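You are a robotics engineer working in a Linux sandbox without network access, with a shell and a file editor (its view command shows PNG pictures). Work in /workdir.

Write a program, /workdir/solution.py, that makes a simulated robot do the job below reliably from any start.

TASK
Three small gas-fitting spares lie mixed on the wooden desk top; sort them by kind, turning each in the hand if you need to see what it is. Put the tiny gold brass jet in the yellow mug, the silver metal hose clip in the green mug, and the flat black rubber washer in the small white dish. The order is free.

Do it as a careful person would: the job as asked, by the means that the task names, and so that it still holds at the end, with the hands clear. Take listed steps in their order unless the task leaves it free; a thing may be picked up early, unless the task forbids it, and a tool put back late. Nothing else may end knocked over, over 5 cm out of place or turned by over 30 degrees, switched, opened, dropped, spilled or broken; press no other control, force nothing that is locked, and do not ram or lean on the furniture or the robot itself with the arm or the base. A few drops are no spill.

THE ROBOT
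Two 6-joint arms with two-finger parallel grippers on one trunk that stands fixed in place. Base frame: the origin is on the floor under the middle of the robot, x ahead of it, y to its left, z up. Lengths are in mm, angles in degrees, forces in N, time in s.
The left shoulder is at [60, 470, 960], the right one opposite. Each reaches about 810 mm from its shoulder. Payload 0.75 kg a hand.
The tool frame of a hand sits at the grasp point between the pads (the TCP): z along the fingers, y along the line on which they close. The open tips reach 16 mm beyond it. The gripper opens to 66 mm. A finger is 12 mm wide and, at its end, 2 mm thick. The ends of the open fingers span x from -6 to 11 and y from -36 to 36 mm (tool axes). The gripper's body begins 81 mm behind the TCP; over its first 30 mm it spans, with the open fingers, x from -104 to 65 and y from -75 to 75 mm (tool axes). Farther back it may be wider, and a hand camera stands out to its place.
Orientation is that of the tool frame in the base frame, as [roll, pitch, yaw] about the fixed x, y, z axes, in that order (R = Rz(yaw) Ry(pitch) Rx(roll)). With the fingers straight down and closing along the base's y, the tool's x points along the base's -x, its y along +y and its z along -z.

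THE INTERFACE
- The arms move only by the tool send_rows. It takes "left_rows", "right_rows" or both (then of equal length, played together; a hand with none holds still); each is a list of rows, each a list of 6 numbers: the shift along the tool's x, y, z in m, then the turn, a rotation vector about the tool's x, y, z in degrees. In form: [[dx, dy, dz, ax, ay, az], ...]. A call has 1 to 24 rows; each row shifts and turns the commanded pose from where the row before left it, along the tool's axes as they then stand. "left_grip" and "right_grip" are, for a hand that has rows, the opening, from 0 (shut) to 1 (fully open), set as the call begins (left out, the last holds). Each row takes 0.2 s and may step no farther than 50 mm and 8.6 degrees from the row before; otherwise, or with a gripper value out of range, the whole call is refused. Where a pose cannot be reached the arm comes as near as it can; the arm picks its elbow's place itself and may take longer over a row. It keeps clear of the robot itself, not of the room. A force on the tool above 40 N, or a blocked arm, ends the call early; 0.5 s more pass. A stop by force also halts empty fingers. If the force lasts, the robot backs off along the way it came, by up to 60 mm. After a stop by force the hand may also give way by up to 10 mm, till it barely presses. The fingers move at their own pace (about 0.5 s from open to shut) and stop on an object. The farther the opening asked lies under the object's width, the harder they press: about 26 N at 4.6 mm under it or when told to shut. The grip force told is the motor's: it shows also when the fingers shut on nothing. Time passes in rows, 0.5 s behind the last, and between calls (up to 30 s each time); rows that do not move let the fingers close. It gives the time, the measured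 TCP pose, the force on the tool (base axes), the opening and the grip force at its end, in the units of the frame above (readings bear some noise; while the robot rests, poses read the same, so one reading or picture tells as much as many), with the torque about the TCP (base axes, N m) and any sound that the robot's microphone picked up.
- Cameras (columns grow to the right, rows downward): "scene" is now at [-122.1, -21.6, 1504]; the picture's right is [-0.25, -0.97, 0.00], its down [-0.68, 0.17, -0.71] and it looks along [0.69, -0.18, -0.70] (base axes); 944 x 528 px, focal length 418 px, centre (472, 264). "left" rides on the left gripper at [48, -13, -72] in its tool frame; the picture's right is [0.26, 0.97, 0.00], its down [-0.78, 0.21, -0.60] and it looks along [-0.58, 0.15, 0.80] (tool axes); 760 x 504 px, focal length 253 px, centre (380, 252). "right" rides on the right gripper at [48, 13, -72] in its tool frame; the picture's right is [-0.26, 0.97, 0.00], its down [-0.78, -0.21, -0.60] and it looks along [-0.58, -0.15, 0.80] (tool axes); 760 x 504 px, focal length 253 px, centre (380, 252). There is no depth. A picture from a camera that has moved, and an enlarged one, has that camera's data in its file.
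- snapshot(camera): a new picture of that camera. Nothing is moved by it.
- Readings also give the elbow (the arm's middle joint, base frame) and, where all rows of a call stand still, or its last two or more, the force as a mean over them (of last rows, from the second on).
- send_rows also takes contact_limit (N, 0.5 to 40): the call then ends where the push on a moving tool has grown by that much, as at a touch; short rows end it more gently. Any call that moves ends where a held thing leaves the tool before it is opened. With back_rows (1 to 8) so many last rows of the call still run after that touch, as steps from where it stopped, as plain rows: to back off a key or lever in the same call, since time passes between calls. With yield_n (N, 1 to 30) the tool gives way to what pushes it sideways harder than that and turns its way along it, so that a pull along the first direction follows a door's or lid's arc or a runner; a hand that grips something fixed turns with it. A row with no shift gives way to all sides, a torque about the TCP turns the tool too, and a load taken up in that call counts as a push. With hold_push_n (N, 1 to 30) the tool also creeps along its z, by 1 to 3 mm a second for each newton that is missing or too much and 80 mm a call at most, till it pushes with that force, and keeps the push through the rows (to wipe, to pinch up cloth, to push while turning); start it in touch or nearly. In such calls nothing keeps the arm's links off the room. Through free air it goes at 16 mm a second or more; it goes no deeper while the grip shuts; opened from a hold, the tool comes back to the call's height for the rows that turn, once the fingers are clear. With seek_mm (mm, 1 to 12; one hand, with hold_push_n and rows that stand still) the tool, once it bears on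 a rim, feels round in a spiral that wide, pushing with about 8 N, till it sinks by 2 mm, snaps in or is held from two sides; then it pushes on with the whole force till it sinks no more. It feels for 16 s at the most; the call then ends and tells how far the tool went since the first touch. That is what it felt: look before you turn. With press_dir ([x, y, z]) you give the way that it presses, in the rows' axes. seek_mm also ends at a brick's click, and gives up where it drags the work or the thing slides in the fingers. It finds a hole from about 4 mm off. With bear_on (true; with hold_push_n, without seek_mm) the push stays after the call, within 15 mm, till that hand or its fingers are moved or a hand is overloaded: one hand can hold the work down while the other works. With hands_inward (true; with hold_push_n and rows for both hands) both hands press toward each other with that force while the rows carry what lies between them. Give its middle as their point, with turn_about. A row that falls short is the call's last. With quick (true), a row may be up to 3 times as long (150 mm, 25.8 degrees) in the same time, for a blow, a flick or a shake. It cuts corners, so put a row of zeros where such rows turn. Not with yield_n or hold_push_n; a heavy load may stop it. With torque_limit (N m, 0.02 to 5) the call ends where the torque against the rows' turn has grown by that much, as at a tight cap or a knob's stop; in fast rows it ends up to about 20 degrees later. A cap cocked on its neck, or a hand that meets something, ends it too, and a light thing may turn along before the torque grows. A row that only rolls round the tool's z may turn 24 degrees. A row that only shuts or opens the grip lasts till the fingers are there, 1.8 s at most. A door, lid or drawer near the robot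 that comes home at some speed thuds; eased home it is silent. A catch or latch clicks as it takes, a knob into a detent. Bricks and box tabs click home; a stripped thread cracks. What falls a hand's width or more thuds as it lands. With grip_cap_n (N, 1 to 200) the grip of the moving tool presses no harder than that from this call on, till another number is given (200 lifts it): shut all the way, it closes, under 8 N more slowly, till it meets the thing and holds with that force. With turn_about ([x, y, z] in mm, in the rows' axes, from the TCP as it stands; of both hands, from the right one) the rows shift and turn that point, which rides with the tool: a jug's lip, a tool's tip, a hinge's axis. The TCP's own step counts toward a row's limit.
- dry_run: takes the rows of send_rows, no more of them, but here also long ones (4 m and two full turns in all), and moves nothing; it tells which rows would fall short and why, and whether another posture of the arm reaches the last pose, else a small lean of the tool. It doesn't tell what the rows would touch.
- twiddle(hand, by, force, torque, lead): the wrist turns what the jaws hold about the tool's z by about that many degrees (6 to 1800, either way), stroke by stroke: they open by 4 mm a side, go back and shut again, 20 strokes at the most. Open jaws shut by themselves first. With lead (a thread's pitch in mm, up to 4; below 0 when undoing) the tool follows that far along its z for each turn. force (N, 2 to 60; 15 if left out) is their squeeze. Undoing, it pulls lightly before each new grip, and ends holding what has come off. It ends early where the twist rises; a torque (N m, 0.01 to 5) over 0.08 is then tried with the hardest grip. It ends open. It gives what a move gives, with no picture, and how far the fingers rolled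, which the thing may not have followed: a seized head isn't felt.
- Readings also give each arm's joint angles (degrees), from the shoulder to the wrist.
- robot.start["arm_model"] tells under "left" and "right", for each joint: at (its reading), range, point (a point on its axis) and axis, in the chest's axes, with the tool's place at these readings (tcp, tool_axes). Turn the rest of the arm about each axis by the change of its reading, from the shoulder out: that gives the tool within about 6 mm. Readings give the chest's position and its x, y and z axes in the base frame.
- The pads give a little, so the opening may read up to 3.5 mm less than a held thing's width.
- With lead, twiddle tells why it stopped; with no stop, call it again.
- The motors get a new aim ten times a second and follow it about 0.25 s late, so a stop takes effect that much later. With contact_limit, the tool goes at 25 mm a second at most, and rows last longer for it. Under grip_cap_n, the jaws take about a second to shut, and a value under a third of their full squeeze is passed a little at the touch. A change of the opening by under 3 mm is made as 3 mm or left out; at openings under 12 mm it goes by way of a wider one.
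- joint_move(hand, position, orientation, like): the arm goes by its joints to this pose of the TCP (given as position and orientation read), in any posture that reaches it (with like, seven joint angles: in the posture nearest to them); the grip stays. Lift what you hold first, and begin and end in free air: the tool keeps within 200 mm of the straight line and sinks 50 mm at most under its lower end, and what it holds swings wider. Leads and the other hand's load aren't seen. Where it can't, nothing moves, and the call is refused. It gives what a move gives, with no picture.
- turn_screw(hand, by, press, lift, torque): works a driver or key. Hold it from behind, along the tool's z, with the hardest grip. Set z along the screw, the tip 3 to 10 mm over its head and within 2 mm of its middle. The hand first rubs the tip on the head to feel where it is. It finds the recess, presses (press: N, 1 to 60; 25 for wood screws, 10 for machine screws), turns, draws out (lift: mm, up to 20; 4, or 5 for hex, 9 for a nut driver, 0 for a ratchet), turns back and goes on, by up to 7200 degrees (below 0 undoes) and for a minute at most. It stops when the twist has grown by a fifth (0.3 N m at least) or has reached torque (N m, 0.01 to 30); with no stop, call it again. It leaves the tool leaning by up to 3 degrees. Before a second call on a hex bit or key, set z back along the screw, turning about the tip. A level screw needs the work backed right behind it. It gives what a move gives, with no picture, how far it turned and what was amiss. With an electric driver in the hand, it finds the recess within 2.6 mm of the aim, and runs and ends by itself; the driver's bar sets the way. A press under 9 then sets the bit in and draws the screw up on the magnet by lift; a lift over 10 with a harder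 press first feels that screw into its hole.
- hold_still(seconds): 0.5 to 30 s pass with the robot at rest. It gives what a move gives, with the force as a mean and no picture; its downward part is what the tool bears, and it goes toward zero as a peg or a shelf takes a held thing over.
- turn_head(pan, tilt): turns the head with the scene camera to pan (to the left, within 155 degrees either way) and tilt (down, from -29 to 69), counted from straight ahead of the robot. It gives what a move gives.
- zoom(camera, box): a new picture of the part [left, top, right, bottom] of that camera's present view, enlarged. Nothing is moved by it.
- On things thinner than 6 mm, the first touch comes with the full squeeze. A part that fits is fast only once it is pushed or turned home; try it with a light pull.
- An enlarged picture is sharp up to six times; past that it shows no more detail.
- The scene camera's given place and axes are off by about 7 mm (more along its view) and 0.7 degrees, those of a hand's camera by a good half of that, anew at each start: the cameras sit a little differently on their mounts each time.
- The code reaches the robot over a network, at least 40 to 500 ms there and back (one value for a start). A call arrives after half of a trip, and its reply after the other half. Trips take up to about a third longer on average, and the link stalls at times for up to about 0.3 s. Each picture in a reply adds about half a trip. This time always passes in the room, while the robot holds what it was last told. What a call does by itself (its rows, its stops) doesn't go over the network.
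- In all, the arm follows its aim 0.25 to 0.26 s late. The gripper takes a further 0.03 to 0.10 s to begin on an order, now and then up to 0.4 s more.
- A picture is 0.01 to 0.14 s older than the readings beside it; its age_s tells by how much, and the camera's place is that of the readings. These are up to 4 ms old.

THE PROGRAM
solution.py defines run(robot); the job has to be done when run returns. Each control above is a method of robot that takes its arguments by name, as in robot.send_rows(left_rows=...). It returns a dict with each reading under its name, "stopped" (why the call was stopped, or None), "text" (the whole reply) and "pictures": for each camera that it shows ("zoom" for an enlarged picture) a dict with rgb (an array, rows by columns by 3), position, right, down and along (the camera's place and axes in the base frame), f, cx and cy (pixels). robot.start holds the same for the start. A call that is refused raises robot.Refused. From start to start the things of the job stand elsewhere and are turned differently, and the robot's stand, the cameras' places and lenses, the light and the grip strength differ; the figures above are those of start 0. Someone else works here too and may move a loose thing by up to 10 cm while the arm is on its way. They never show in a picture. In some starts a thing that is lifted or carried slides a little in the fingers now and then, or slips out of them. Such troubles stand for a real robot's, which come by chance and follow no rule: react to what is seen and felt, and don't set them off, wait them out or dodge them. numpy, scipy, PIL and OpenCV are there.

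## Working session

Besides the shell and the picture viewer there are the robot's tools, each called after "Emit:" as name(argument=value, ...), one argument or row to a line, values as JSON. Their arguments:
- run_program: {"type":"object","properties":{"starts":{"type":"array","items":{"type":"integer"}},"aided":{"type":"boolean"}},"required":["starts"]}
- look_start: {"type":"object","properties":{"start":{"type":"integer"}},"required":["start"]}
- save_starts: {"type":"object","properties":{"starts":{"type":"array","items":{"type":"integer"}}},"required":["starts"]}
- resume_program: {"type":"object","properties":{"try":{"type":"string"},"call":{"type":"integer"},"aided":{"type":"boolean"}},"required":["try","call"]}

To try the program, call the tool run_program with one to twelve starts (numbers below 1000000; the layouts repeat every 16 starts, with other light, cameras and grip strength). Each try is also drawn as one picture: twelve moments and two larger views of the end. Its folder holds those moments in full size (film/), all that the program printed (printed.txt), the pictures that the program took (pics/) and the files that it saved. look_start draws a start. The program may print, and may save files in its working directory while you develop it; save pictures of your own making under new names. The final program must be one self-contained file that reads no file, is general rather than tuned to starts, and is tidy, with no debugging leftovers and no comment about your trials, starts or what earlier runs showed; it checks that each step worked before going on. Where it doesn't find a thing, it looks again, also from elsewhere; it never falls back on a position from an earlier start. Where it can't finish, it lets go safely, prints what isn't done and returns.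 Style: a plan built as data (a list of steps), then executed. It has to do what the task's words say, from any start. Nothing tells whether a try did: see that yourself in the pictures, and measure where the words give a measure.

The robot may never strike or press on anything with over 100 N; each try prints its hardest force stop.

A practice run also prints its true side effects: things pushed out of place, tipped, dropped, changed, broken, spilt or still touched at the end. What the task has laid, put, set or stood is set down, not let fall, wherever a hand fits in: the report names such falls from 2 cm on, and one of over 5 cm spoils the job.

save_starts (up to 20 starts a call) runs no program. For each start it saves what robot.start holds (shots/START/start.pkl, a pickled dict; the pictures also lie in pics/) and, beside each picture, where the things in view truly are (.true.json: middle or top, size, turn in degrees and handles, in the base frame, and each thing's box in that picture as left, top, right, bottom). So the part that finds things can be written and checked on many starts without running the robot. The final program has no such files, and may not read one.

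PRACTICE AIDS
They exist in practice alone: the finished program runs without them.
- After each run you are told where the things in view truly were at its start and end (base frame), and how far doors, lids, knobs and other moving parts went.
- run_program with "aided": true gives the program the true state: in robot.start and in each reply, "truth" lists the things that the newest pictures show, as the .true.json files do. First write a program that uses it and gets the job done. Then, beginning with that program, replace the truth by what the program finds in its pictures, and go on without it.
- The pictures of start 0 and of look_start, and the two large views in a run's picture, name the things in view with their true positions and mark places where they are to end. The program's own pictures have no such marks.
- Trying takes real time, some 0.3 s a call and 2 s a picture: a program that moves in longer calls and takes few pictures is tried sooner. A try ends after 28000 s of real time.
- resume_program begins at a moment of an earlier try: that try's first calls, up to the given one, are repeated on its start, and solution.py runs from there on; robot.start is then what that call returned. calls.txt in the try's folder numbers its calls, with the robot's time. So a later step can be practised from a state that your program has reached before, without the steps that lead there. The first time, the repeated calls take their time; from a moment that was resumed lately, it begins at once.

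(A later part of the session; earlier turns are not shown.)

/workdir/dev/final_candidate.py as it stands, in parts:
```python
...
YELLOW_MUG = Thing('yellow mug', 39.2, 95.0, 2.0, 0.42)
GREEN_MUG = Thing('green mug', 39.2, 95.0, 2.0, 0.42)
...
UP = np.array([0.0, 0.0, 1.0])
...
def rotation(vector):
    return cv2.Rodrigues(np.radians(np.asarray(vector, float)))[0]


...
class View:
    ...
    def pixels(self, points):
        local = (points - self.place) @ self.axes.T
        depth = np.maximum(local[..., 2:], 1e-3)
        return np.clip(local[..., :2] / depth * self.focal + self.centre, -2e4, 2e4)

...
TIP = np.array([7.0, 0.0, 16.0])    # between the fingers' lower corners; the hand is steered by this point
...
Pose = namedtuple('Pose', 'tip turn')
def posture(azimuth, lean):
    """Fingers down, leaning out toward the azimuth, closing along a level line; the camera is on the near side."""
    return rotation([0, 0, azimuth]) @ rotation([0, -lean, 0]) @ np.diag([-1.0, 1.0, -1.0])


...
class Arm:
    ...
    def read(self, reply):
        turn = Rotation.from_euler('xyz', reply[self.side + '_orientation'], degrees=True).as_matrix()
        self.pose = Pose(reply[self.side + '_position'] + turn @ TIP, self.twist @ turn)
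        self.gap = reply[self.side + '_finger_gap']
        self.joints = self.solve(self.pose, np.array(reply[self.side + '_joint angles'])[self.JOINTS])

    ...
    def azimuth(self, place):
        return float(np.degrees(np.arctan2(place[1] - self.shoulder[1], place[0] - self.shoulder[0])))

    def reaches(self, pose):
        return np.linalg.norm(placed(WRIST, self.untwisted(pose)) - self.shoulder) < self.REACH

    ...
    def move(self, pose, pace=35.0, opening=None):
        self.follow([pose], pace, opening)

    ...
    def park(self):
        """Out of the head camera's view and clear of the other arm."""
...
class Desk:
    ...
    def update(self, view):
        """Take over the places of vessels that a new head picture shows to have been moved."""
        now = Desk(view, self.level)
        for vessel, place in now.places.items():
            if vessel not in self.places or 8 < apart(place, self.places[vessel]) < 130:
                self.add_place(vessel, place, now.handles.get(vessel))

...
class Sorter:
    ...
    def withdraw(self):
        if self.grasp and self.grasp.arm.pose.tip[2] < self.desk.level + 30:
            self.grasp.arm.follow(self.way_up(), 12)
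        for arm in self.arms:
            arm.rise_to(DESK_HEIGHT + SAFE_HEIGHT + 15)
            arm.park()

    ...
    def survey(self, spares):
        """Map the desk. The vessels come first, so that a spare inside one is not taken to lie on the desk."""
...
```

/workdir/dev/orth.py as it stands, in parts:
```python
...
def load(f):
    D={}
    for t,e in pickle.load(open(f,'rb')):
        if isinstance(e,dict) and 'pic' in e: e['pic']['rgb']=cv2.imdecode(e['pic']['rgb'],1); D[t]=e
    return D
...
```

Emit:
resume_program(
  try="031_start400",
  call=136,
  aided=true,
)

```text
start 400: the program ran to its end; ended at 231 s after 14 calls; force stops 0; side effects: none; picture: runs/032_start400/film.png
truly, at the start (base frame, mm): brass jet middle [421.0, -99.0, 806.0], turned 18.0 degrees; mug middle [608.0, -40.0, 847.0], turned 0.0 degrees; hose clip middle [421.0, -176.0, 804.0], turned 116.0 degrees; mug middle [569.0, -158.0, 847.0], turned 91.0 degrees; gas washer middle [418.0, 3.0, 801.0], turned 108.0 degrees; small dish middle [518.0, 68.0, 818.0], turned 84.0 degrees; calculator equals key middle [518.0, 202.0, 825.0], slid to -0.0 (shut 0.0, open 3.0); calculator zero key middle [516.0, 231.0, 825.0], slid to -0.0 (shut 0.0, open 3.0); calculator plus key middle [549.0, 175.0, 825.0], slid to -0.0 (shut 0.0, open 3.0); calculator nine key middle [547.0, 204.0, 825.0], slid to -0.0 (shut 0.0, open 3.0); calculator clear key middle [514.0, 259.0, 825.0], slid to -0.0 (shut 0.0, open 3.0); calculator eight key middle [545.0, 233.0, 825.0], slid to -0.0 (shut 0.0, open 3.0); calculator minus key middle [578.0, 177.0, 825.0], slid to -0.0 (shut 0.0, open 3.0); gas receipt middle [530.0, -300.0, 800.0], its own corners [[469.0, -360.0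, 800.0], [567.0, -378.0, 800.0], [591.0, -240.0, 800.0], [493.0, -222.0, 800.0]], 100% lying open; calculator six key middle [575.0, 206.0, 825.0], slid to -0.0 (shut 0.0, open 3.0); calculator seven key middle [543.0, 261.0, 825.0], slid to -0.0 (shut 0.0, open 3.0)
truly, at the end (base frame, mm): mug middle [608.0, -40.0, 847.0], turned 0.0 degrees; hose clip middle [581.0, -167.0, 811.0], turned 108.0 degrees; mug middle [569.0, -158.0, 847.0], turned 91.0 degrees; gas washer middle [501.0, 64.0, 805.0], turned -177.0 degrees; small dish middle [518.0, 68.0, 818.0], turned 84.0 degrees; gas receipt middle [530.0, -300.0, 800.0], its own corners [[469.0, -360.0, 800.0], [567.0, -378.0, 800.0], [591.0, -240.0, 800.0], [493.0, -222.0, 800.0]], 100% lying open; letter tray middle [820.0, 0.0, 832.0], turned -90.0 degrees; calculator minus key middle [578.0, 177.0, 825.0], slid to -0.0 (shut 0.0, open 3.0); calculator plus key middle [549.0, 175.0, 825.0], slid to -0.0 (shut 0.0, open 3.0); box file middle [840.0, -281.0, 980.0], turned -90.0 degrees; calculator times key middle [606.0, 179.0, 825.0], slid to -0.0 (shut 0.0, open 3.0); calculator six key middle [575.0, 206.0, 825.0], slid to -0.0 (shut 0.0, open 3.0); calculator nine key middle [547.0, 204.0, 825.0], slid to -0.0 (shut 0.0, open 3.0); calculator three key middle [604.0, 208.0, 825.0], slid to -0.0 (shut 0.0, open 3.0); calculator equals key middle [518.0, 202.0, 825.0], slid to -0.0 (shut 0.0, open 3.0); desk calculator middle [580.0, 220.0, 825.0], turned -86.0 degrees
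truly, parts that move: calculator equals key slides from 0 (shut) to 3 (open) mm: -0 at the start, -0 to -0 on the way, -0 at the end; calculator zero key slides from 0 (shut) to 3 (open) mm: -0 at the start, -0 to -0 on the way, -0 at the end; calculator plus key slides from 0 (shut) to 3 (open) mm: -0 at the start, -0 to -0 on the way, -0 at the end; calculator nine key slides from 0 (shut) to 3 (open) mm: -0 at the start, -0 to -0 on the way, -0 at the end; calculator clear key slides from 0 (shut) to 3 (open) mm: -0 at the start, -0 to -0 on the way, -0 at the end; calculator eight key slides from 0 (shut) to 3 (open) mm: -0 at the start, -0 to -0 on the way, -0 at the end; calculator minus key slides from 0 (shut) to 3 (open) mm: -0 at the start, -0 to -0 on the way, -0 at the end; calculator six key slides from 0 (shut) to 3 (open) mm: -0 at the start, -0 to -0 on the way, -0 at the end
CHECK {'hose clip': [581.0, -167.0, 811.0]} yellow [590. -41. 800.] green [ 570. -175.  800.]
```

```bash
cd /workdir && md5sum solution.py dev/final_candidate.py && cat dev/mkcheck.py && ls runs | tail -15 && ls runs/032_start400
```

```text
c895ff7f654592943712b4d818d50427  solution.py
82404546ea81cfa0e4d3682904551bd9  dev/final_candidate.py
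# temporary program: from the end of a try, look into both mugs and print where the jet and the clip truly are
import pickle
model=pickle.load(open('/workdir/runs/030_start203/log.pkl','rb'))['log'][0][2]['arm_model']
open('/workdir/solution.py','w').write(open('/workdir/dev/final_candidate.py').read()+'''

def run(robot):
    start = dict(robot.start, arm_model=%r, pictures={})
    for cam in ('scene', 'left', 'right'):
        r = robot.snapshot(camera=cam); start['pictures'].update(r['pictures']); start.update({k: v for k, v in r.items() if k != 'pictures'})
    robot.start = start
    s = Sorter(robot); s.withdraw(); s.survey([])
    arm, seen = s.arms[1], {}
    for mug in MUGS:
        eye = s.desk.places[mug] + UP * 215
        az = arm.azimuth(eye)
        for lean in range(5, 70, 2):
            turn = posture(az, lean) @ rotation([0, 0, -85])
            pose = Pose(eye - turn @ (arm.lens.place - TIP), turn)
            if arm.reaches(pose): break
        arm.move(pose, 25, opening=66)
        r = robot.snapshot(camera='right')
        cv2.imwrite('look_%%s.png' %% mug.name.split()[0], r['pictures']['right']['rgb'][..., ::-1])
        for t in r.get('truth', []):
            if t['name'] in ('brass jet', 'hose clip'): seen[t['name']] = t['centre']
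    print('CHECK', seen, 'yellow', s.desk.places[YELLOW_MUG].round(), 'green', s.desk.places[GREEN_MUG].round())
''' % (model,))
030_start198
030_start199
030_start201
030_start203
031_start400
031_start401
031_start402
031_start403
031_start404
031_start405
031_start406
031_start407
031_start408
031_start409
032_start400
calls.txt
film
film.png
look_green.png
look_yellow.png
pics
printed.txt
solution.py
```

View /workdir/runs/032_start400/look_yellow.png

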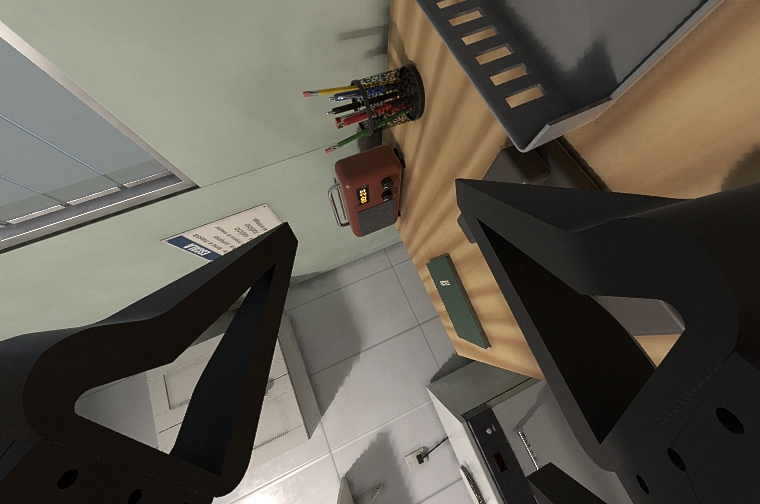

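```bash
cd /workdir && cat runs/032_start400/printed.txt; cat runs/031_start400/printed.txt; cut -c1-140 runs/031_start400/calls.txt | sed -n 1,140p
```

```text
CHECK {'hose clip': [581.0, -167.0, 811.0]} yellow [590. -41. 800.] green [ 570. -175.  800.]
rubber washer: it slipped out of the fingers
Done: rubber washer into the white dish
Done: brass jet into the yellow mug
Done: hose clip into the green mug
1 3.5 s send_rows
2 4.6 s joint_move
3 7.2 s send_rows
4 8.3 s joint_move
5 9.7 s turn_head
6 10.0 s snapshot
7 10.5 s zoom
8 11.8 s zoom
9 19.1 s send_rows
10 19.4 s zoom
11 20.0 s zoom
12 21.9 s send_rows
13 22.2 s zoom
14 22.7 s zoom
15 25.1 s send_rows
16 25.4 s zoom
17 26.0 s zoom
18 26.4 s snapshot
19 28.6 s send_rows
20 28.9 s zoom
21 29.5 s zoom
22 30.0 s snapshot
23 32.2 s send_rows
24 32.5 s zoom
25 33.0 s zoom
26 34.8 s send_rows
27 36.2 s send_rows
28 37.6 s send_rows
29 39.2 s send_rows
30 41.0 s send_rows
31 42.6 s send_rows
32 44.2 s send_rows
33 46.2 s send_rows
34 47.8 s send_rows
35 48.1 s zoom
36 48.7 s zoom
37 50.2 s send_rows
38 51.5 s send_rows
39 51.7 s zoom
40 56.3 s send_rows
41 57.7 s send_rows
42 59.9 s send_rows
43 64.7 s send_rows
44 65.8 s joint_move
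45 66.1 s zoom
46 72.7 s send_rows
47 73.0 s zoom
48 73.5 s zoom
49 75.3 s send_rows
50 75.6 s zoom
51 76.1 s zoom
52 78.5 s send_rows
53 78.8 s zoom
54 79.3 s zoom
55 81.3 s send_rows
56 81.6 s zoom
57 82.2 s zoom
58 83.9 s send_rows
59 84.2 s zoom
60 84.8 s zoom
61 86.5 s send_rows
62 88.0 s send_rows
63 89.4 s send_rows
64 90.8 s send_rows
65 92.6 s send_rows
66 94.2 s send_rows
67 96.0 s send_rows
68 97.6 s send_rows
69 99.4 s send_rows
70 101.0 s send_rows
71 101.3 s zoom
72 101.8 s zoom
73 103.5 s send_rows
74 103.7 s zoom
75 109.7 s send_rows
76 110.0 s snapshot
77 112.1 s send_rows
78 112.4 s snapshot
79 115.3 s send_rows
80 116.9 s send_rows
81 118.3 s send_rows
82 120.8 s send_rows
83 122.2 s send_rows
84 123.8 s send_rows
85 128.8 s send_rows
86 129.1 s zoom
87 135.5 s send_rows
88 135.8 s zoom
89 136.5 s zoom
90 138.7 s send_rows
91 139.0 s zoom
92 139.7 s zoom
93 142.3 s send_rows
94 142.6 s zoom
95 143.3 s zoom
96 145.2 s send_rows
97 145.5 s zoom
98 146.2 s zoom
99 148.0 s send_rows
100 148.3 s zoom
101 149.0 s zoom
102 150.7 s send_rows
103 152.3 s send_rows
104 153.9 s send_rows
105 155.3 s send_rows
106 156.9 s send_rows
107 158.8 s send_rows
108 160.4 s send_rows
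109 160.7 s zoom
110 161.3 s zoom
111 162.9 s send_rows
112 163.2 s zoom
113 168.9 s send_rows
114 169.2 s snapshot
115 171.1 s send_rows
116 172.5 s send_rows
117 172.8 s snapshot
118 175.8 s send_rows
119 177.6 s send_rows
120 179.1 s send_rows
121 181.7 s send_rows
122 183.1 s send_rows
123 184.7 s send_rows
124 189.1 s send_rows
125 189.4 s zoom
126 191.8 s zoom
127 194.1 s zoom
128 194.8 s zoom
129 195.6 s zoom
130 196.3 s zoom
131 197.1 s zoom
132 198.0 s zoom
133 202.9 s send_rows
134 203.2 s zoom
135 207.9 s send_rows
136 208.2 s zoom
```

```bash
cd /workdir && sed -n '/^class Arm/,/^class /p' dev/final_candidate.py | head -230
```

```text
class Arm:
    """Drives one arm joint by joint, so that each joint's friction can be allowed for."""

    JOINTS = [0, 1, 3, 4, 5, 6]
    # How far each joint's command leads it while it turns down (first row) or up; refined with every move.
    LEAD = np.array([[-0.15, -2.5, -0.8, -0.2, -0.5, -0.2], [0.15, -0.2, 0.3, 0.2, 0.3, 0.2]])
    REACH = 574.0    # of the wrist; farther out, the joints' friction reads as a large force
    STRAIGHTEST_ELBOW = 20.0
    OPENING = 66.0

    def __init__(self, robot, side):
        self.robot, self.side = robot, side
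        model, chest = robot.start['arm_model'][side], np.array(robot.start['chest position'])
        self.axes, self.zero, self.range = (np.array(model[key])[self.JOINTS] for key in ('axis', 'at', 'range'))
        self.range[2, 0] = self.STRAIGHTEST_ELBOW
        self.pivots = np.array(model['point'])[self.JOINTS] + chest
        self.shoulder = self.pivots[1]
        turn = np.array(model['tool_axes']).T
        self.home = Pose(model['tcp'] + chest + turn @ TIP, Rotation.from_matrix(turn).as_matrix())
        self.lead = self.LEAD.copy()
        self.load = None
        self.twist, self.sightlines = np.eye(3), []    # the twist turns the hand as it is read into the true one
        self.read(robot.start)
        self.command, self.in_step = self.joints, False
        self.lens = View(robot.start['pictures'][side])
        self.lens.place = TIP + (self.lens.place - self.pose.tip) @ self.pose.turn
        self.lens.axes = self.lens.axes @ self.pose.turn
        self.lens_error, self.lens_match = np.zeros(3), 0.0

    def forward(self, joints):
        """The hand's pose at these joint angles, and how it changes with each of them."""
        turn, shift, axes, pivots = np.eye(3), np.zeros(3), [], []
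        for axis, pivot, angle in zip(self.axes, self.pivots, joints - self.zero):
            axes.append(turn @ axis)
            pivots.append(turn @ pivot + shift)
            swing = rotation(axes[-1] * angle)
            turn, shift = swing @ turn, swing @ (shift - pivots[-1]) + pivots[-1]
        tip = turn @ self.home.tip + shift
        slopes = np.hstack([np.radians(np.cross(axes, tip - pivots)), axes]).T
        return Pose(tip, turn @ self.home.turn), slopes

    def solve(self, pose, joints):
        pose = self.untwisted(pose)
        for _ in range(20):
            reached, slopes = self.forward(joints)
            error = np.r_[pose.tip - reached.tip, rotation_vector(pose.turn @ reached.turn.T)]
            if np.abs(error).max() < 0.01:
                break
            step = np.linalg.solve(slopes.T @ slopes + 1e-4 * np.eye(6), slopes.T @ error)
            joints = np.clip(joints + step / max(1, np.abs(step).max() / 15), *self.range.T)
        return joints

    def read(self, reply):
        turn = Rotation.from_euler('xyz', reply[self.side + '_orientation'], degrees=True).as_matrix()
        self.pose = Pose(reply[self.side + '_position'] + turn @ TIP, self.twist @ turn)
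        self.gap = reply[self.side + '_finger_gap']
        self.joints = self.solve(self.pose, np.array(reply[self.side + '_joint angles'])[self.JOINTS])

    def untwisted(self, pose):
        return Pose(pose.tip, self.twist.T @ pose.turn)

    def set_twist(self, twist):
        self.pose, self.twist = Pose(self.pose.tip, twist @ self.untwisted(self.pose).turn), twist

    def triangulate(self, point, level):
        """Add a sighting of a fixed point. The hand's true turn is the one at which all sightlines meet."""
        eye = self.lens.place + self.lens_error - TIP
        ray = unit((point - self.pose.tip) @ self.pose.turn - eye)
        self.sightlines.append((*self.untwisted(self.pose), ray))

        def misses(guess):
            sights = [(guess[3:] - tip) @ rotation(guess[:3]) @ turn - eye for tip, turn, _ in self.sightlines]
            angles = np.cross(unit(np.array(sights)), [line[2] for line in self.sightlines])
            return np.r_[angles.ravel() / 0.004, guess[:3] / 3, (guess[5] - level) / 4]

        best = least_squares(misses, np.r_[0, 0, 0, point]).x
        self.set_twist(rotation(best[:3]))
        return best[3:]

    def azimuth(self, place):
        return float(np.degrees(np.arctan2(place[1] - self.shoulder[1], place[0] - self.shoulder[0])))

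    def reaches(self, pose):
        return np.linalg.norm(placed(WRIST, self.untwisted(pose)) - self.shoulder) < self.REACH

    def least_lean(self, tip, azimuth=None, lean=0.0):
        """The hand has to lean outward to get to far places."""
        azimuth = self.azimuth(tip) if azimuth is None else azimuth
        while lean < 65 and not self.reaches(Pose(tip, posture(azimuth, lean))):
            lean += 1
        return lean

    def pose_at(self, tip, lean, azimuth=None):
        azimuth = self.azimuth(tip) if azimuth is None else azimuth
        return Pose(tip, posture(azimuth, self.least_lean(tip, azimuth, lean)))

    def rows_to(self, command):
        old, new = self.forward(self.command)[0], self.forward(command)[0]
        shift, turn = (placed(0, new) - placed(0, old)) @ old.turn, rotation_vector(old.turn.T @ new.turn)
        if np.linalg.norm(shift) > 45 or np.linalg.norm(turn) > 8:
            return self.rows_to((self.command + command) / 2) + self.rows_to(command)
        self.command = command
        return [np.r_[shift / 1000, turn].tolist()]

    def send(self, rows, opening=None, squeeze=FULL_SQUEEZE):
        grip = {} if opening is None else {self.side + '_grip': float(np.clip(opening / self.OPENING, 0, 1)),
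                                           'grip_cap_n': squeeze}
        for first in range(0, len(rows), 24):
            reply = self.robot.send_rows(**{self.side + '_rows': rows[first:first + 24]}, **grip)
            self.read(reply)
            if reply['stopped']:
                self.command, self.in_step = self.joints, False
            if self.load is not None and self.gap < EMPTY_GAP:
                self.load = None
                raise Setback('it slipped out of the fingers')
            if reply['stopped']:
                raise Stop('the arm was stopped')

    def follow(self, path, pace, opening=None):
        """Move through free air. A stop there comes from the joints' friction, which a slower try lessens."""
        for pace in (pace, pace / 2, pace / 4):
            try:
                return self.glide(path, pace, opening, learn=True)
            except Stop:
                path = path[int(np.argmin([np.linalg.norm(pose.tip - self.pose.tip) for pose in path])):]
        raise Setback('the arm was stopped')

    def move(self, pose, pace=35.0, opening=None):
        self.follow([pose], pace, opening)

    def glide(self, path, pace, opening=None, learn=False):
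        start = self.joints
        goal, aim, way, lead, rows = start, start, np.zeros(6), self.command - start, []
        for pose in eased([self.pose] + path, pace):
            goal = self.solve(pose, goal)
            turning = (np.abs(goal - aim) > 0.05) | (way * (goal - aim) > 0)
            way, aim = np.where(turning, np.sign(goal - aim), way), np.where(turning, goal, aim)
            lead = np.select([way < 0, way > 0], self.lead, lead)
            rows += self.rows_to(aim + lead)
        self.send(rows + [[0.0] * 6], opening)
        if learn and self.in_step and pace <= 30 and len(path) == 1:
            self.learn(way, self.joints - start)

    def learn(self, way, moved):
        lead = self.command - self.joints
        for row, sign in enumerate((-1, 1)):
            shown = (way == sign) & ((np.abs(moved) > 0.1) | (sign * (lead - self.lead[row]) > 0))
            self.lead[row] += 0.8 * shown * (lead - self.lead[row])
        leeway = 0.8 + 0.4 * (self.LEAD[1] - self.LEAD[0])
        self.lead = np.clip(self.lead, self.LEAD - leeway, self.LEAD + leeway)

    def settle(self, pose, within, pace=12.0):
        for _ in range(4):
            self.move(pose, pace)
            if np.linalg.norm(self.pose.tip - pose.tip) < within:
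                return

    def lifted(self, pose, height):
        return self.pose_at(np.r_[pose.tip[:2], height], lean_of(pose), azimuth_of(pose))

    def rise_to(self, height, pace=25.0):
        if self.pose.tip[2] < height:
            self.move(self.lifted(self.pose, height), pace)

    def touch_down(self, pose, surface, press=0.0):
        """Sink from a pose in short steps until the hand stays behind; then aim only press under the surface."""
        tip = pose.tip
        while tip[2] > surface - 25:
            before, tip = self.pose.tip[2], tip - 3.5 * UP
            self.glide([Pose(tip, pose.turn)], 4.0)
            if self.pose.tip[2] - tip[2] > 5.5 and before - self.pose.tip[2] < 1.2:
                self.glide([Pose(np.r_[tip[:2], self.pose.tip[2] - press], pose.turn)], 4.0)
                return self.pose.tip[2]
        raise Setback('no surface was felt')

    def open_to(self, opening, squeeze=FULL_SQUEEZE):
        self.load = None
        self.send([[0.0] * 6] * 2, opening, squeeze)

    def park(self):
        """Out of the head camera's view and clear of the other arm."""
        self.set_twist(np.eye(3))
        self.sightlines = []
        pose = self.pose_at(self.shoulder + [200, -0.28 * self.shoulder[1], 115], 0)
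        if np.linalg.norm(self.pose.tip - pose.tip) > 40:
            self.move(pose, 36.0)
        if not self.in_step:
            joints = self.solve(pose, self.joints)
            angles = Rotation.from_matrix(pose.turn).as_euler('xyz', degrees=True)
            self.read(self.robot.joint_move(hand=self.side, position=placed(0, pose).tolist(),
                                            orientation=angles.tolist(), like=np.insert(joints, 2, 0).tolist()))
            self.command, self.in_step = joints, True

    def look(self, points=None):
        """A picture from the hand with the fingers masked: wide, or enlarged to hold these points and the tips."""
        fingers = [finger(self.gap, sign, [0, 18, 45]) for sign in (-1, 1)]
        if points is None:
            view = View(self.robot.snapshot(camera=self.side)['pictures'][self.side])
        else:
            ends = np.vstack([part[:2].reshape(-1, 3) for part in fingers])
            local = np.vstack([TIP + (points - self.pose.tip) @ self.pose.turn, ends]) - self.lens_error
            view = zoom_on(self.robot, self.side, self.lens.pixels(local), self.lens.hidden.shape[::-1])
        view.place, view.axes = placed(self.lens.place, self.pose), self.lens.axes @ self.pose.turn.T
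        if points is not None and self.load is None:
            error, match = camera_error(view, placed(0, self.pose), self.pose.turn, self.gap)
            if match > max(self.lens_match, 0.4):
                self.lens_error, self.lens_match = error, match
        view.place = view.place + self.pose.turn @ self.lens_error
        for part, sign in zip(fingers, (-1, 1)):
            view.hide(placed(part.reshape(-1, 3), self.pose), 0.4)
            view.hide(placed(block([-25, 23], sign * (self.gap / 2 + np.array([4, 27])), [-29, -54]), self.pose), 0.4)
        if self.load is not None:
            view.hide(placed(self.load, self.pose), 1.0)
        return view


# ---------------------------------------------------------------- the desk as the head camera shows it

def find(view, thing, low, high, level, allowed=None, caution=0.0):
    """The thing's place on the desk between two corners, or None. Caution asks for a better match."""
    step = 5.0 if thing in VESSELS else thing.edge
    places = grid(low, high, step, level).reshape(-1, 3)
    sighting = search(view, thing, places[allowed(places)] if allowed else places, step)
    if sighting.match < thing.sure + caution:
        return None
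    lookalike = find_near(view, WASHER, sighting.place, 9) if thing == CLIP else None
    if lookalike is not None:
        view.hide(cylinder(lookalike, WASHER.radius, WASHER.height), 1.5)
        return find(view, thing, low, high, level, allowed, caution)
    return sighting.place
```

```bash
cd /workdir && sed -n '/^class Sorter/,$p' dev/final_candidate.py
```

```text
class Sorter:
    def __init__(self, robot):
        self.robot = robot
        self.arms = [Arm(robot, side) for side in ('left', 'right')]
        self.head = self.desk = self.grasp = self.held = self.entry = self.deepest = None
        self.sorted, self.over_mouth, self.doubts, self.tries = set(), set(), [], []
        self.head_error = np.zeros(3)
        self.leeway = 1.0    # grows with each failed try at the same place
        self.dish_home = None    # where the dish stood, if it had to be pushed aside

    def aim_head(self):
        sight = np.r_[WORK_AREA.mean(0), DESK_HEIGHT] - self.robot.start['pictures']['scene']['position']
        self.robot.turn_head(pan=float(np.degrees(np.arctan2(sight[1], sight[0]))),
                             tilt=float(np.degrees(np.arcsin(-unit(sight)[2]))))
        self.head = View(self.robot.snapshot(camera='scene')['pictures']['scene'])
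        self.head_error = distance_error(self.head_view())

    def head_view(self, low=WORK_AREA[0], high=WORK_AREA[1], height=70):
        if self.head is None:
            self.aim_head()
        corners = block([low[0], high[0]], [low[1], high[1]], [DESK_HEIGHT, DESK_HEIGHT + height])
        view = zoom_on(self.robot, 'scene', self.head.pixels(corners), self.head.hidden.shape[::-1])
        view.place = view.place + self.head_error
        return view

    def desk_view(self):
        """A new head picture, lined up with the map."""
        view = self.head_view()
        view.place = view.place + self.desk.offset
        return view

    def watch_desk(self, spare=None):
        """Someone else may move things while the hand is on its way."""
        view = self.desk_view()
        if self.desk.changed_area(view) > 500 * self.leeway or (spare and self.desk.shows_elsewhere(view, spare)):
            raise Setback('something on the desk was moved')

    def way_up(self):
        """Poses from where the working hand is, back along the way it came down, to just over the dish's height."""
        tip, turn = self.grasp.arm.pose
        height = tip[2] - self.desk.level
        foot = tip - retreat(self.grasp, height)
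        return [Pose(foot + retreat(self.grasp, max(stage, height)), turn) for stage in (10, 40)]

    def withdraw(self):
        if self.grasp and self.grasp.arm.pose.tip[2] < self.desk.level + 30:
            self.grasp.arm.follow(self.way_up(), 12)
        for arm in self.arms:
            arm.rise_to(DESK_HEIGHT + SAFE_HEIGHT + 15)
            arm.park()

    def look_closer(self, wanted):
        """Seek what is not yet on the map in enlarged head pictures."""
        for low in grid(WORK_AREA[0], WORK_AREA[1] - 100, 210, 0).reshape(-1, 3):
            if any(thing not in self.desk.places for thing in wanted):
                self.desk.add(self.head_view(low - 15, low + 235, 15), wanted, self.doubts)

    def survey(self, spares):
        """Map the desk. The vessels come first, so that a spare inside one is not taken to lie on the desk."""
        view = self.head_view()
        self.desk = Desk(view, DESK_HEIGHT)
        self.look_closer(VESSELS)
        self.desk.note_hidden(view)
        self.desk.add(view, HOMES, self.doubts, caution=0.1)
        self.look_closer(spares)
        self.sorted -= set(self.desk.places)

    def hover(self, spot):
        """Point the nearer hand at this spot from high up, with the other one out of its way."""
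        near, far = sorted(self.arms, key=lambda arm: apart(arm.shoulder, spot))
        turns = [posture(near.azimuth(spot), lean) for lean in range(10, 60, 3)]
        poses = [Pose(spot + turn[:, 2] / turn[2, 2] * (SAFE_HEIGHT + 25), turn) for turn in turns]
        far.park()
        near.move(next(filter(near.reaches, poses), poses[-1]), opening=Arm.OPENING)
        return near

    def sweep(self, wanted):
        """Seek with the hand cameras, which see behind the vessels too."""
        for spot in block([620, 470], [170, 30, -110, -250], [DESK_HEIGHT]):
            if any(thing not in self.desk.places for thing in wanted):
                view = self.hover(spot).look()
                margin = 6 if self.desk.line_up(view, spot) else 20
                self.desk.add(view, wanted, self.doubts, caution=0.1, margin=margin)

    def fell_home(self, spare):
        """Has a spare that is gone from the desk slipped into its own vessel? Only the dish can be seen into."""
        if HOMES[spare] != DISH or DISH not in self.desk.places:
            return spare in self.over_mouth
        place = self.desk.places[DISH]
        view = self.hover(place).look(cylinder(place, DISH.radius + 30, DISH.height))
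        place = find_near(view, DISH, place, 35)
        return place is not None and find_near(view, spare, place + UP * DISH_FLOOR, 24) is not None

    def push_dish(self, shift):
        """The shut fingers draw the dish along from inside."""
        place = self.desk.places[DISH]
        arm = self.hover(place)
        for height, span in ((DISH.height + 25, 45), (20, 25)):
            place = find_near(arm.look(), DISH, place, span)
            if place is None:
                raise Setback('the hand camera does not show the dish')
            arm.move(arm.pose_at(place + UP * height, 10), 20, opening=0)
        for way in (shift + (DISH.radius - 12) * unit(shift), shift):
            arm.move(arm.pose_at(place + UP * 20 + way, 10), 8)
        arm.rise_to(DESK_HEIGHT + SAFE_HEIGHT)

    def locate(self, spare):
        """Find the spare and its vessel, and choose how to take it."""
        wanted = [HOMES[spare], spare]
        self.survey([spare])
        if spare not in self.desk.places and self.fell_home(spare):
            self.sorted.add(spare)
            return
        self.sweep(wanted)
        self.withdraw()
        for thing in wanted:
            if thing not in self.desk.places:
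                raise Setback(f'the {thing.name} is not to be seen')
        place = self.desk.places[spare]
        self.doubts.append((spare, place))
        failed = [grasp for spot, grasp in self.tries if apart(spot, place) < 8]
        may_push = (self.dish_home is None and DISH in self.desk.places
                    and apart(place, self.desk.places[DISH]) < DISH.radius + 35)
        self.grasp = choose_grasp(self.desk, self.arms, spare, failed, -2 if may_push else GREATEST_NUDGE)
        if self.grasp is None:
            if may_push:
                self.dish_home = self.desk.places[DISH]
                self.push_dish(DISH_PUSH * self.desk.way_to_push(DISH, DISH_PUSH))
            raise Setback('the hand had no room to take it')
        self.tries.append((place, self.grasp))
        self.leeway = min(1 + len(failed) / 2, 2)

    def aim(self, place, height):
        grasp = self.grasp
        while grasp.lean < 46 and not grasp.arm.reaches(grasp_pose(place, grasp, height)):
            grasp = grasp._replace(lean=grasp.lean + 1)
        return grasp_pose(place, grasp, height)

    def sight_spare(self, spare, place, span):
        view = self.grasp.arm.look(cylinder(place, max(span, 10) + 1.5 * spare.radius, spare.height))
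        place = find_near(view, spare, place, span)
        if place is None:
            raise Setback('the hand camera does not show it')
        return place

    def sight_vessel(self, vessel):
        """Measure the vessel from the hand; gives how far its rim lies from where it was thought to, or None."""
        expected, view = self.desk.places[vessel], self.grasp.arm.look()
        starts = (expected, find(view, vessel, expected - 115, expected + 115, expected[2], caution=-0.25))
        fit = max((measure(view, vessel, place) for place in starts if place is not None), key=lambda fit: fit.match)
        return fit.place + (fit.axis - UP) * vessel.height - expected if fit.match > vessel.sure else None

    def watch_dish(self, place):
        """The hand may hide the dish from the head camera, so its own camera checks that it has not come near."""
        dish = self.desk.places.get(DISH)
        error = self.sight_vessel(DISH) if dish is not None and apart(dish, place) < 170 else None
        if error is not None and np.linalg.norm(error[:2]) > 20 * self.leeway and apart(dish + error, place) < 70:
            raise Setback('the dish was moved into the way')

    def approach(self, spare):
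        """Come down on the spare by stages, correcting the aim and the hand's slant from a picture at each."""
        arm, place, middle = self.grasp.arm, self.desk.places[spare], UP * spare.height / 2
        arm.move(self.aim(place, SAFE_HEIGHT + 5), opening=HANDLING[spare].opening)
        place = self.sight_spare(spare, place, 45 * self.leeway)
        self.watch_desk(spare)
        for height in (SAFE_HEIGHT - 12, 62, 38, 18):
            arm.settle(self.aim(place, height), 5, 15)
            place = self.sight_spare(spare, place, 7 + 0.12 * height)
            place = arm.triangulate(place + middle, DESK_HEIGHT + middle[2]) - middle
            self.desk.shift(place - self.desk.places[spare])
            self.watch_desk()
            if DISH.height < height < 2 * DISH.height:
                self.watch_dish(place)
        self.doubts.pop()

    def land(self, spare):
        """Stand the fingertips on the desk on either side of the spare."""
        arm, place = self.grasp.arm, self.desk.places[spare].copy()
        slack = 1.8 if spare == WASHER else 2.5
        for height in (10, 5, 5, 5, 5):
            above = self.aim(place, height)
            arm.settle(above, 1.5, 8)
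            surface = arm.touch_down(above, place[2], press=3)
            if surface > place[2] + 14:
                raise Setback('something is in the way')
            place[2] = surface
            if self.desk.clearance(np.linspace(place, placed(arm.lens.place, arm.pose), 12)[2:]) > 8:
                place = self.sight_spare(spare, place, 9)
            error = (self.aim(place, 0).tip - arm.pose.tip) @ rotation([0, 0, self.grasp.azimuth])
            if abs(error[0]) < slack and abs(error[1]) < 3.5:
                self.desk.shift(place - self.desk.places[spare])
                return
            arm.glide([Pose(arm.pose.tip + 6 * UP, above.turn)], 5)
        raise Setback('the fingers could not be set round it')

    def grip(self, spare):
        self.watch_desk()
        arm = self.grasp.arm
        middle = (self.desk.places[spare] - arm.pose.tip) @ arm.pose.turn * [1, 0, 1]
        arm.open_to(0)
        if not any(least < arm.gap < most for least, most in HANDLING[spare].gaps):
            if arm.gap > EMPTY_GAP:
                arm.open_to(HANDLING[spare].opening)
            raise Setback('the fingers did not close on it')
        if HANDLING[spare].squeeze < FULL_SQUEEZE:
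            arm.open_to(0, HANDLING[spare].squeeze)
        self.held = spare
        self.over_mouth.discard(spare)
        arm.load = TIP + middle + cylinder(np.zeros(3), spare.radius + 1, spare.height) @ arm.pose.turn

    def travel(self, spare, end):
        arm, path = self.grasp.arm, self.way_up()
        try:
            arm.follow(path + self.desk.route(arm, spare, path[-1], end), HANDLING[spare].pace)
        finally:
            self.over_mouth.discard(spare)
            if apart(arm.pose.tip, self.desk.places[HOMES[spare]]) < HOMES[spare].radius + 10:
                self.over_mouth.add(spare)

    def set_aside(self, spare, arms):
        """Hold the spare over a free spot that these arms reach."""
        arm = self.grasp.arm
        spot = self.desk.free_spot(arms, arm.pose.tip, self.desk.room(spare))
        self.travel(spare, arm.pose_at(spot + 14 * UP, self.grasp.lean))

    def set_down(self, spare, arms):
        arm = self.grasp.arm
        self.set_aside(spare, arms)
        arm.touch_down(arm.pose, self.desk.level)
        arm.open_to(HANDLING[spare].opening)

    def carry(self, spare):
        """Bring the spare over its vessel, or to the other arm if only that one reaches the vessel."""
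        arm, vessel, desk = self.grasp.arm, HOMES[spare], self.desk
        for height in (6, 6, 25, 45):
            desk.update(self.desk_view())
            if not serves(arm, self.arms, vessel, desk.places[vessel]):
                self.set_down(spare, self.arms)
                raise Setback('it was put down for the other hand')
            self.entry, self.deepest = choose_release(desk, arm, vessel)
            self.travel(spare, Pose(self.entry.tip + height * UP, self.entry.turn))
            error = self.sight_vessel(vessel)
            if error is None:
                self.set_aside(spare, [arm])
            elif np.linalg.norm(error) > 25:
                desk.add_place(vessel, desk.places[vessel] + error * [1, 1, 0], desk.handles.get(vessel))
            else:
                desk.shift(error)
                self.entry, self.deepest = (Pose(pose.tip + error, pose.turn) for pose in (self.entry, self.deepest))
                return
        raise Setback(f'the {vessel.name} is not where it was')

    def put(self, spare):
        """Lower the spare into its vessel and let go."""
        arm = self.grasp.arm
        arm.settle(self.entry, 3)
        error = self.sight_vessel(HOMES[spare])
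        if error is not None and np.linalg.norm(error[:2]) > 12:
            raise Setback(f'the {HOMES[spare].name} was moved')
        arm.move(Pose(self.deepest.tip + 7 * unit(self.entry.tip - self.deepest.tip), self.deepest.turn), 8)
        arm.glide([self.deepest], 4)
        arm.open_to(arm.gap + 9)
        arm.move(self.entry, 10)

    def confirm(self, spare):
        """The washer has to show in the dish; what went into a mug has to be gone from the fingers."""
        arm, vessel = self.grasp.arm, HOMES[spare]
        if vessel == DISH:
            self.sight_spare(spare, self.desk.places[vessel] + UP * DISH_FLOOR, 30)
        else:
            arm.open_to(0)
            if arm.gap > 1.5:
                arm.open_to(HANDLING[spare].opening)
                raise Setback('it stuck to the fingers')
        self.sorted.add(spare)

    def free_hands(self, _):
        """Put down whatever is still held after a setback."""
        for arm in self.arms:
            if arm.load is not None:
                self.set_down(self.held, [arm])
        self.withdraw()

    def inspect(self, _):
        """With the hands clear, no spare that counts as sorted may show on the desk."""
        self.free_hands(None)
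        self.survey([])

    def tidy(self, _):
        """Once all is sorted, a dish that was pushed aside goes back to its place."""
        if self.dish_home is not None and DISH in self.desk.places and len(self.sorted) == len(HOMES):
            shift = self.dish_home - self.desk.places[DISH]
            if 6 < np.linalg.norm(shift) < 2 * DISH_PUSH:
                self.push_dish(shift)
                raise Setback('the dish was pushed back and needs another look')


Step = namedtuple('Step', 'action spare')
ACTIONS = (Sorter.free_hands, Sorter.locate, Sorter.approach, Sorter.land, Sorter.grip,
           Sorter.carry, Sorter.put, Sorter.confirm)
PLAN = [Step(action, spare) for spare in HOMES for action in ACTIONS]
PLAN += [Step(Sorter.inspect, None), Step(Sorter.tidy, None)]


def execute(sorter, plan):
    """One pass through the plan; tells whether all went well. A setback puts off the rest of that spare's steps."""
    waiting = set()
    for action, spare in plan:
        if spare in sorter.sorted or spare in waiting:
            continue
        try:
            action(sorter, spare)
        except (Setback, sorter.robot.Refused, ValueError) as trouble:
            print(f'{spare.name if spare else "last look"}: {trouble}')
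            waiting.add(spare)
    return not waiting and len(sorter.sorted) == len(HOMES)


def run(robot):
    sorter = Sorter(robot)
    for _ in range(ATTEMPTS):
        if execute(sorter, PLAN):
            break
    for spare, vessel in HOMES.items():
        print(f'{"Done" if spare in sorter.sorted else "NOT DONE"}: {spare.name} into the {vessel.name}')
```

```bash
cd /workdir && sed -n '/^def posture/,/^def /p;/^class View/,/^def /p' dev/final_candidate.py | head -90; python3 - <<'E'
import pickle
m=pickle.load(open('/workdir/runs/030_start203/log.pkl','rb'))['log'][0][2]['arm_model']
print(m['right']['range'], m['left']['range'])
E
```

```text
class View:
    """A picture with its camera. Samples that fall outside it or on the fingers are NaN."""

    def __init__(self, picture):
        self.place = np.array(picture['position'], float)
        self.axes = np.array([picture['right'], picture['down'], picture['along']], float)
        self.focal = float(picture['f'])
        self.centre = np.array([picture['cx'], picture['cy']], float) - 0.5
        self.rgb = np.asarray(picture['rgb'], np.float32)[..., :3]
        self.hidden = np.zeros(self.rgb.shape[:2], np.uint8)
        self.wood_tint = wood_tint(self.rgb)

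    def pixels(self, points):
        local = (points - self.place) @ self.axes.T
        depth = np.maximum(local[..., 2:], 1e-3)
        return np.clip(local[..., :2] / depth * self.focal + self.centre, -2e4, 2e4)

    def scale(self, points):
        """Pixels per mm at these points."""
        return self.focal / np.maximum((points - self.place) @ self.axes[2], 20)

    def hide(self, points, margin):
        hull = cv2.convexHull(self.pixels(points).astype(np.int32))
        cv2.fillConvexPoly(self.hidden, hull, 1)
        cv2.polylines(self.hidden, [hull], True, 1, max(1, int(2 * margin * self.scale(points[0]))))

    def colours(self, blur):
        """Log colours, with their red-green and green-blue differences counted from those of the wood."""
        light = np.log(cv2.GaussianBlur(self.rgb, (0, 0), max(blur, 0.5)) + 8)
        light[self.hidden > 0] = np.nan
        red, green, blue = cv2.split(light)
        return light, red - green - float(self.wood_tint[0]), green - blue - float(self.wood_tint[1])

    def sample(self, image, pixels):
        flat = pixels.reshape(len(pixels), -1, 2).astype(np.float32)
        values = cv2.remap(image, flat, None, cv2.INTER_LINEAR, borderValue=(np.nan,) * 4)
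        return values.reshape(pixels.shape[:-1] + image.shape[2:])

    def outline(self, curves):
        """Pixels of curves that run anticlockwise as seen, and the outward direction at each."""
        pixels = self.pixels(curves).astype(np.float32)
        return pixels, unit(np.gradient(pixels, axis=1)[..., ::-1] * np.float32([-1, 1]))

    def across(self, image, curves, offsets):
        """For each offset, samples that far outside the curves."""
        pixels, outward = self.outline(curves)
        outward *= self.scale(curves)[..., None]
        return [self.sample(image, pixels + np.float32(offset) * outward) for offset in offsets]


def woodiness(warm, gold):
def posture(azimuth, lean):
    """Fingers down, leaning out toward the azimuth, closing along a level line; the camera is on the near side."""
    return rotation([0, 0, azimuth]) @ rotation([0, -lean, 0]) @ np.diag([-1.0, 1.0, -1.0])


def lean_of(pose):
[[-175.0, 175.0], [-104.0, 70.0], [0.0, 0.0], [2.0, 178.0], [-175.0, 175.0], [-105.0, 126.0], [-175.0, 175.0]] [[-175.0, 175.0], [-104.0, 70.0], [0.0, 0.0], [2.0, 178.0], [-175.0, 175.0], [-105.0, 126.0], [-175.0, 175.0]]
```

```bash
cd /workdir && cat > dev/mkcheck.py <<'E'
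# temporary program: from the end of a try, look into both mugs and print where the jet and the clip truly are
import pickle
model=pickle.load(open('/workdir/runs/030_start203/log.pkl','rb'))['log'][0][2]['arm_model']
open('/workdir/solution.py','w').write(open('/workdir/dev/final_candidate.py').read()+'''

def run(robot):
    start = dict(robot.start, arm_model=%r, pictures={})
    for cam in ('scene', 'left', 'right'):
        r = robot.snapshot(camera=cam); start['pictures'].update(r['pictures']); start.update({k: v for k, v in r.items() if k != 'pictures'})
    robot.start = start
    s = Sorter(robot); s.withdraw(); s.survey([])
    seen = {}
    for mug, name in ((YELLOW_MUG, 'brass jet'), (GREEN_MUG, 'hose clip')):
        bottom = s.desk.places[mug] + UP * 8
        options = []
        for arm in s.arms:
            arm.REACH = 600
            for roll in (-120, -100, -80, 80, 100, 120):
                for lean in range(0, 60, 4):
                    for back in (0, 25):
                        az = arm.azimuth(bottom)
                        eye = bottom + UP * 215 - back * rotation([0, 0, az])[:, 0]
                        turn = posture(az, lean) @ rotation([0, 0, roll])
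                        pose = Pose(eye - turn @ (arm.lens.place - TIP), turn)
                        if not arm.reaches(pose) or pose.tip[2] < 935: continue
                        px = arm.lens.pixels(TIP + (bottom - pose.tip) @ turn)
                        if not (60 < px[0] < 700 and 40 < px[1] < 460): continue
                        options.append((abs(px[0] - 380) / 380 + abs(px[1] - 170) / 252 + back / 100 + abs(roll) / 400, arm.side, arm, pose, roll))
        options.sort(key=lambda o: o[0])
        tried = []
        for _, side, arm, pose, roll in options:
            if name in seen or len(tried) > 2: break
            if (side, np.sign(roll)) in tried: continue
            tried.append((side, np.sign(roll)))
            try:
                arm.move(Pose(pose.tip + UP * 30, pose.turn), 25, opening=66); arm.move(pose, 20)
            except Exception as e: print(e)
            r = robot.snapshot(camera=side)
            cv2.imwrite('look_%%s_%%d.png' %% (mug.name.split()[0], len(tried)), r['pictures'][side]['rgb'][..., ::-1])
            for t in r.get('truth', []):
                if t['name'] in ('brass jet', 'hose clip'): seen[t['name']] = t['centre']
            arm.REACH = 574
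            try:
                arm.move(Pose(pose.tip + UP * 30, pose.turn), 25); arm.park()
            except Exception as e: print(e)
    print('CHECK', seen, 'yellow', s.desk.places[YELLOW_MUG].round(), 'green', s.desk.places[GREEN_MUG].round())
''' % (model,))
E
python3 dev/mkcheck.py && python3 -c "import ast;ast.parse(open('solution.py').read())"; grep -n "^MUGS\|^YELLOW_MUG\|^GREEN_MUG" solution.py
```

```text
22:YELLOW_MUG = Thing('yellow mug', 39.2, 95.0, 2.0, 0.42)
23:GREEN_MUG = Thing('green mug', 39.2, 95.0, 2.0, 0.42)
24:MUGS = (YELLOW_MUG, GREEN_MUG)
```

Emit:
resume_program(
  try="031_start400",
  call=136,
  aided=true,
)

```text
start 400: the program ran to its end; ended at 258 s after 25 calls; force stops 2, the hardest at 40 N; side effects: none; picture: runs/033_start400/film.png
truly, at the start (base frame, mm): brass jet middle [421.0, -99.0, 806.0], turned 18.0 degrees; mug middle [608.0, -40.0, 847.0], turned 0.0 degrees; hose clip middle [421.0, -176.0, 804.0], turned 116.0 degrees; mug middle [569.0, -158.0, 847.0], turned 91.0 degrees; gas washer middle [418.0, 3.0, 801.0], turned 108.0 degrees; small dish middle [518.0, 68.0, 818.0], turned 84.0 degrees; calculator equals key middle [518.0, 202.0, 825.0], slid to -0.0 (shut 0.0, open 3.0); calculator zero key middle [516.0, 231.0, 825.0], slid to -0.0 (shut 0.0, open 3.0); calculator plus key middle [549.0, 175.0, 825.0], slid to -0.0 (shut 0.0, open 3.0); calculator nine key middle [547.0, 204.0, 825.0], slid to -0.0 (shut 0.0, open 3.0); calculator clear key middle [514.0, 259.0, 825.0], slid to -0.0 (shut 0.0, open 3.0); calculator eight key middle [545.0, 233.0, 825.0], slid to -0.0 (shut 0.0, open 3.0); calculator minus key middle [578.0, 177.0, 825.0], slid to -0.0 (shut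 0.0, open 3.0); gas receipt middle [530.0, -300.0, 800.0], its own corners [[469.0, -360.0, 800.0], [567.0, -378.0, 800.0], [591.0, -240.0, 800.0], [493.0, -222.0, 800.0]], 100% lying open; calculator six key middle [575.0, 206.0, 825.0], slid to -0.0 (shut 0.0, open 3.0); calculator seven key middle [543.0, 261.0, 825.0], slid to -0.0 (shut 0.0, open 3.0)
truly, at the end (base frame, mm): mug middle [608.0, -40.0, 847.0], turned 0.0 degrees; mug middle [569.0, -158.0, 847.0], turned 91.0 degrees; gas washer middle [501.0, 64.0, 805.0], turned -177.0 degrees; small dish middle [518.0, 68.0, 818.0], turned 84.0 degrees; calculator clear key middle [514.0, 259.0, 825.0], slid to -0.0 (shut 0.0, open 3.0); calculator zero key middle [516.0, 231.0, 825.0], slid to -0.0 (shut 0.0, open 3.0); calculator equals key middle [518.0, 202.0, 825.0], slid to -0.0 (shut 0.0, open 3.0); calculator seven key middle [543.0, 261.0, 825.0], slid to -0.0 (shut 0.0, open 3.0); garlic roll middle [508.0, -491.0, 823.0]; calculator eight key middle [545.0, 233.0, 825.0], slid to -0.0 (shut 0.0, open 3.0); gas receipt middle [530.0, -300.0, 800.0], its own corners [[469.0, -360.0, 800.0], [567.0, -378.0, 800.0], [591.0, -240.0, 800.0], [493.0, -222.0, 800.0]], 100% lying open; calculator nine key middle [547.0, 204.0, 825.0], slid to -0.0 (shut 0.0, open 3.0); calculator four key middle [571.0, 264.0, 825.0], slid to -0.0 (shut 0.0, open 3.0); calculator five key middle [573.0, 235.0, 825.0], slid to -0.0 (shut 0.0, open 3.0); calculator plus key middle [549.0, 175.0, 825.0], slid to -0.0 (shut 0.0, open 3.0); calculator six key middle [575.0, 206.0, 825.0], slid to -0.0 (shut 0.0, open 3.0)
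truly, parts that move: calculator equals key slides from 0 (shut) to 3 (open) mm: -0 at the start, -0 to -0 on the way, -0 at the end; calculator zero key slides from 0 (shut) to 3 (open) mm: -0 at the start, -0 to -0 on the way, -0 at the end; calculator plus key slides from 0 (shut) to 3 (open) mm: -0 at the start, -0 to -0 on the way, -0 at the end; calculator nine key slides from 0 (shut) to 3 (open) mm: -0 at the start, -0 to -0 on the way, -0 at the end; calculator clear key slides from 0 (shut) to 3 (open) mm: -0 at the start, -0 to -0 on the way, -0 at the end; calculator eight key slides from 0 (shut) to 3 (open) mm: -0 at the start, -0 to -0 on the way, -0 at the end; calculator minus key slides from 0 (shut) to 3 (open) mm: -0 at the start, -0 to -0 on the way, -0 at the end; calculator six key slides from 0 (shut) to 3 (open) mm: -0 at the start, -0 to -0 on the way, -0 at the end
CHECK {'brass jet': [587.0, -31.0, 812.0], 'hose clip': [581.0, -167.0, 811.0]} yellow [590. -41. 800.] green [ 570. -175.  800.]
```

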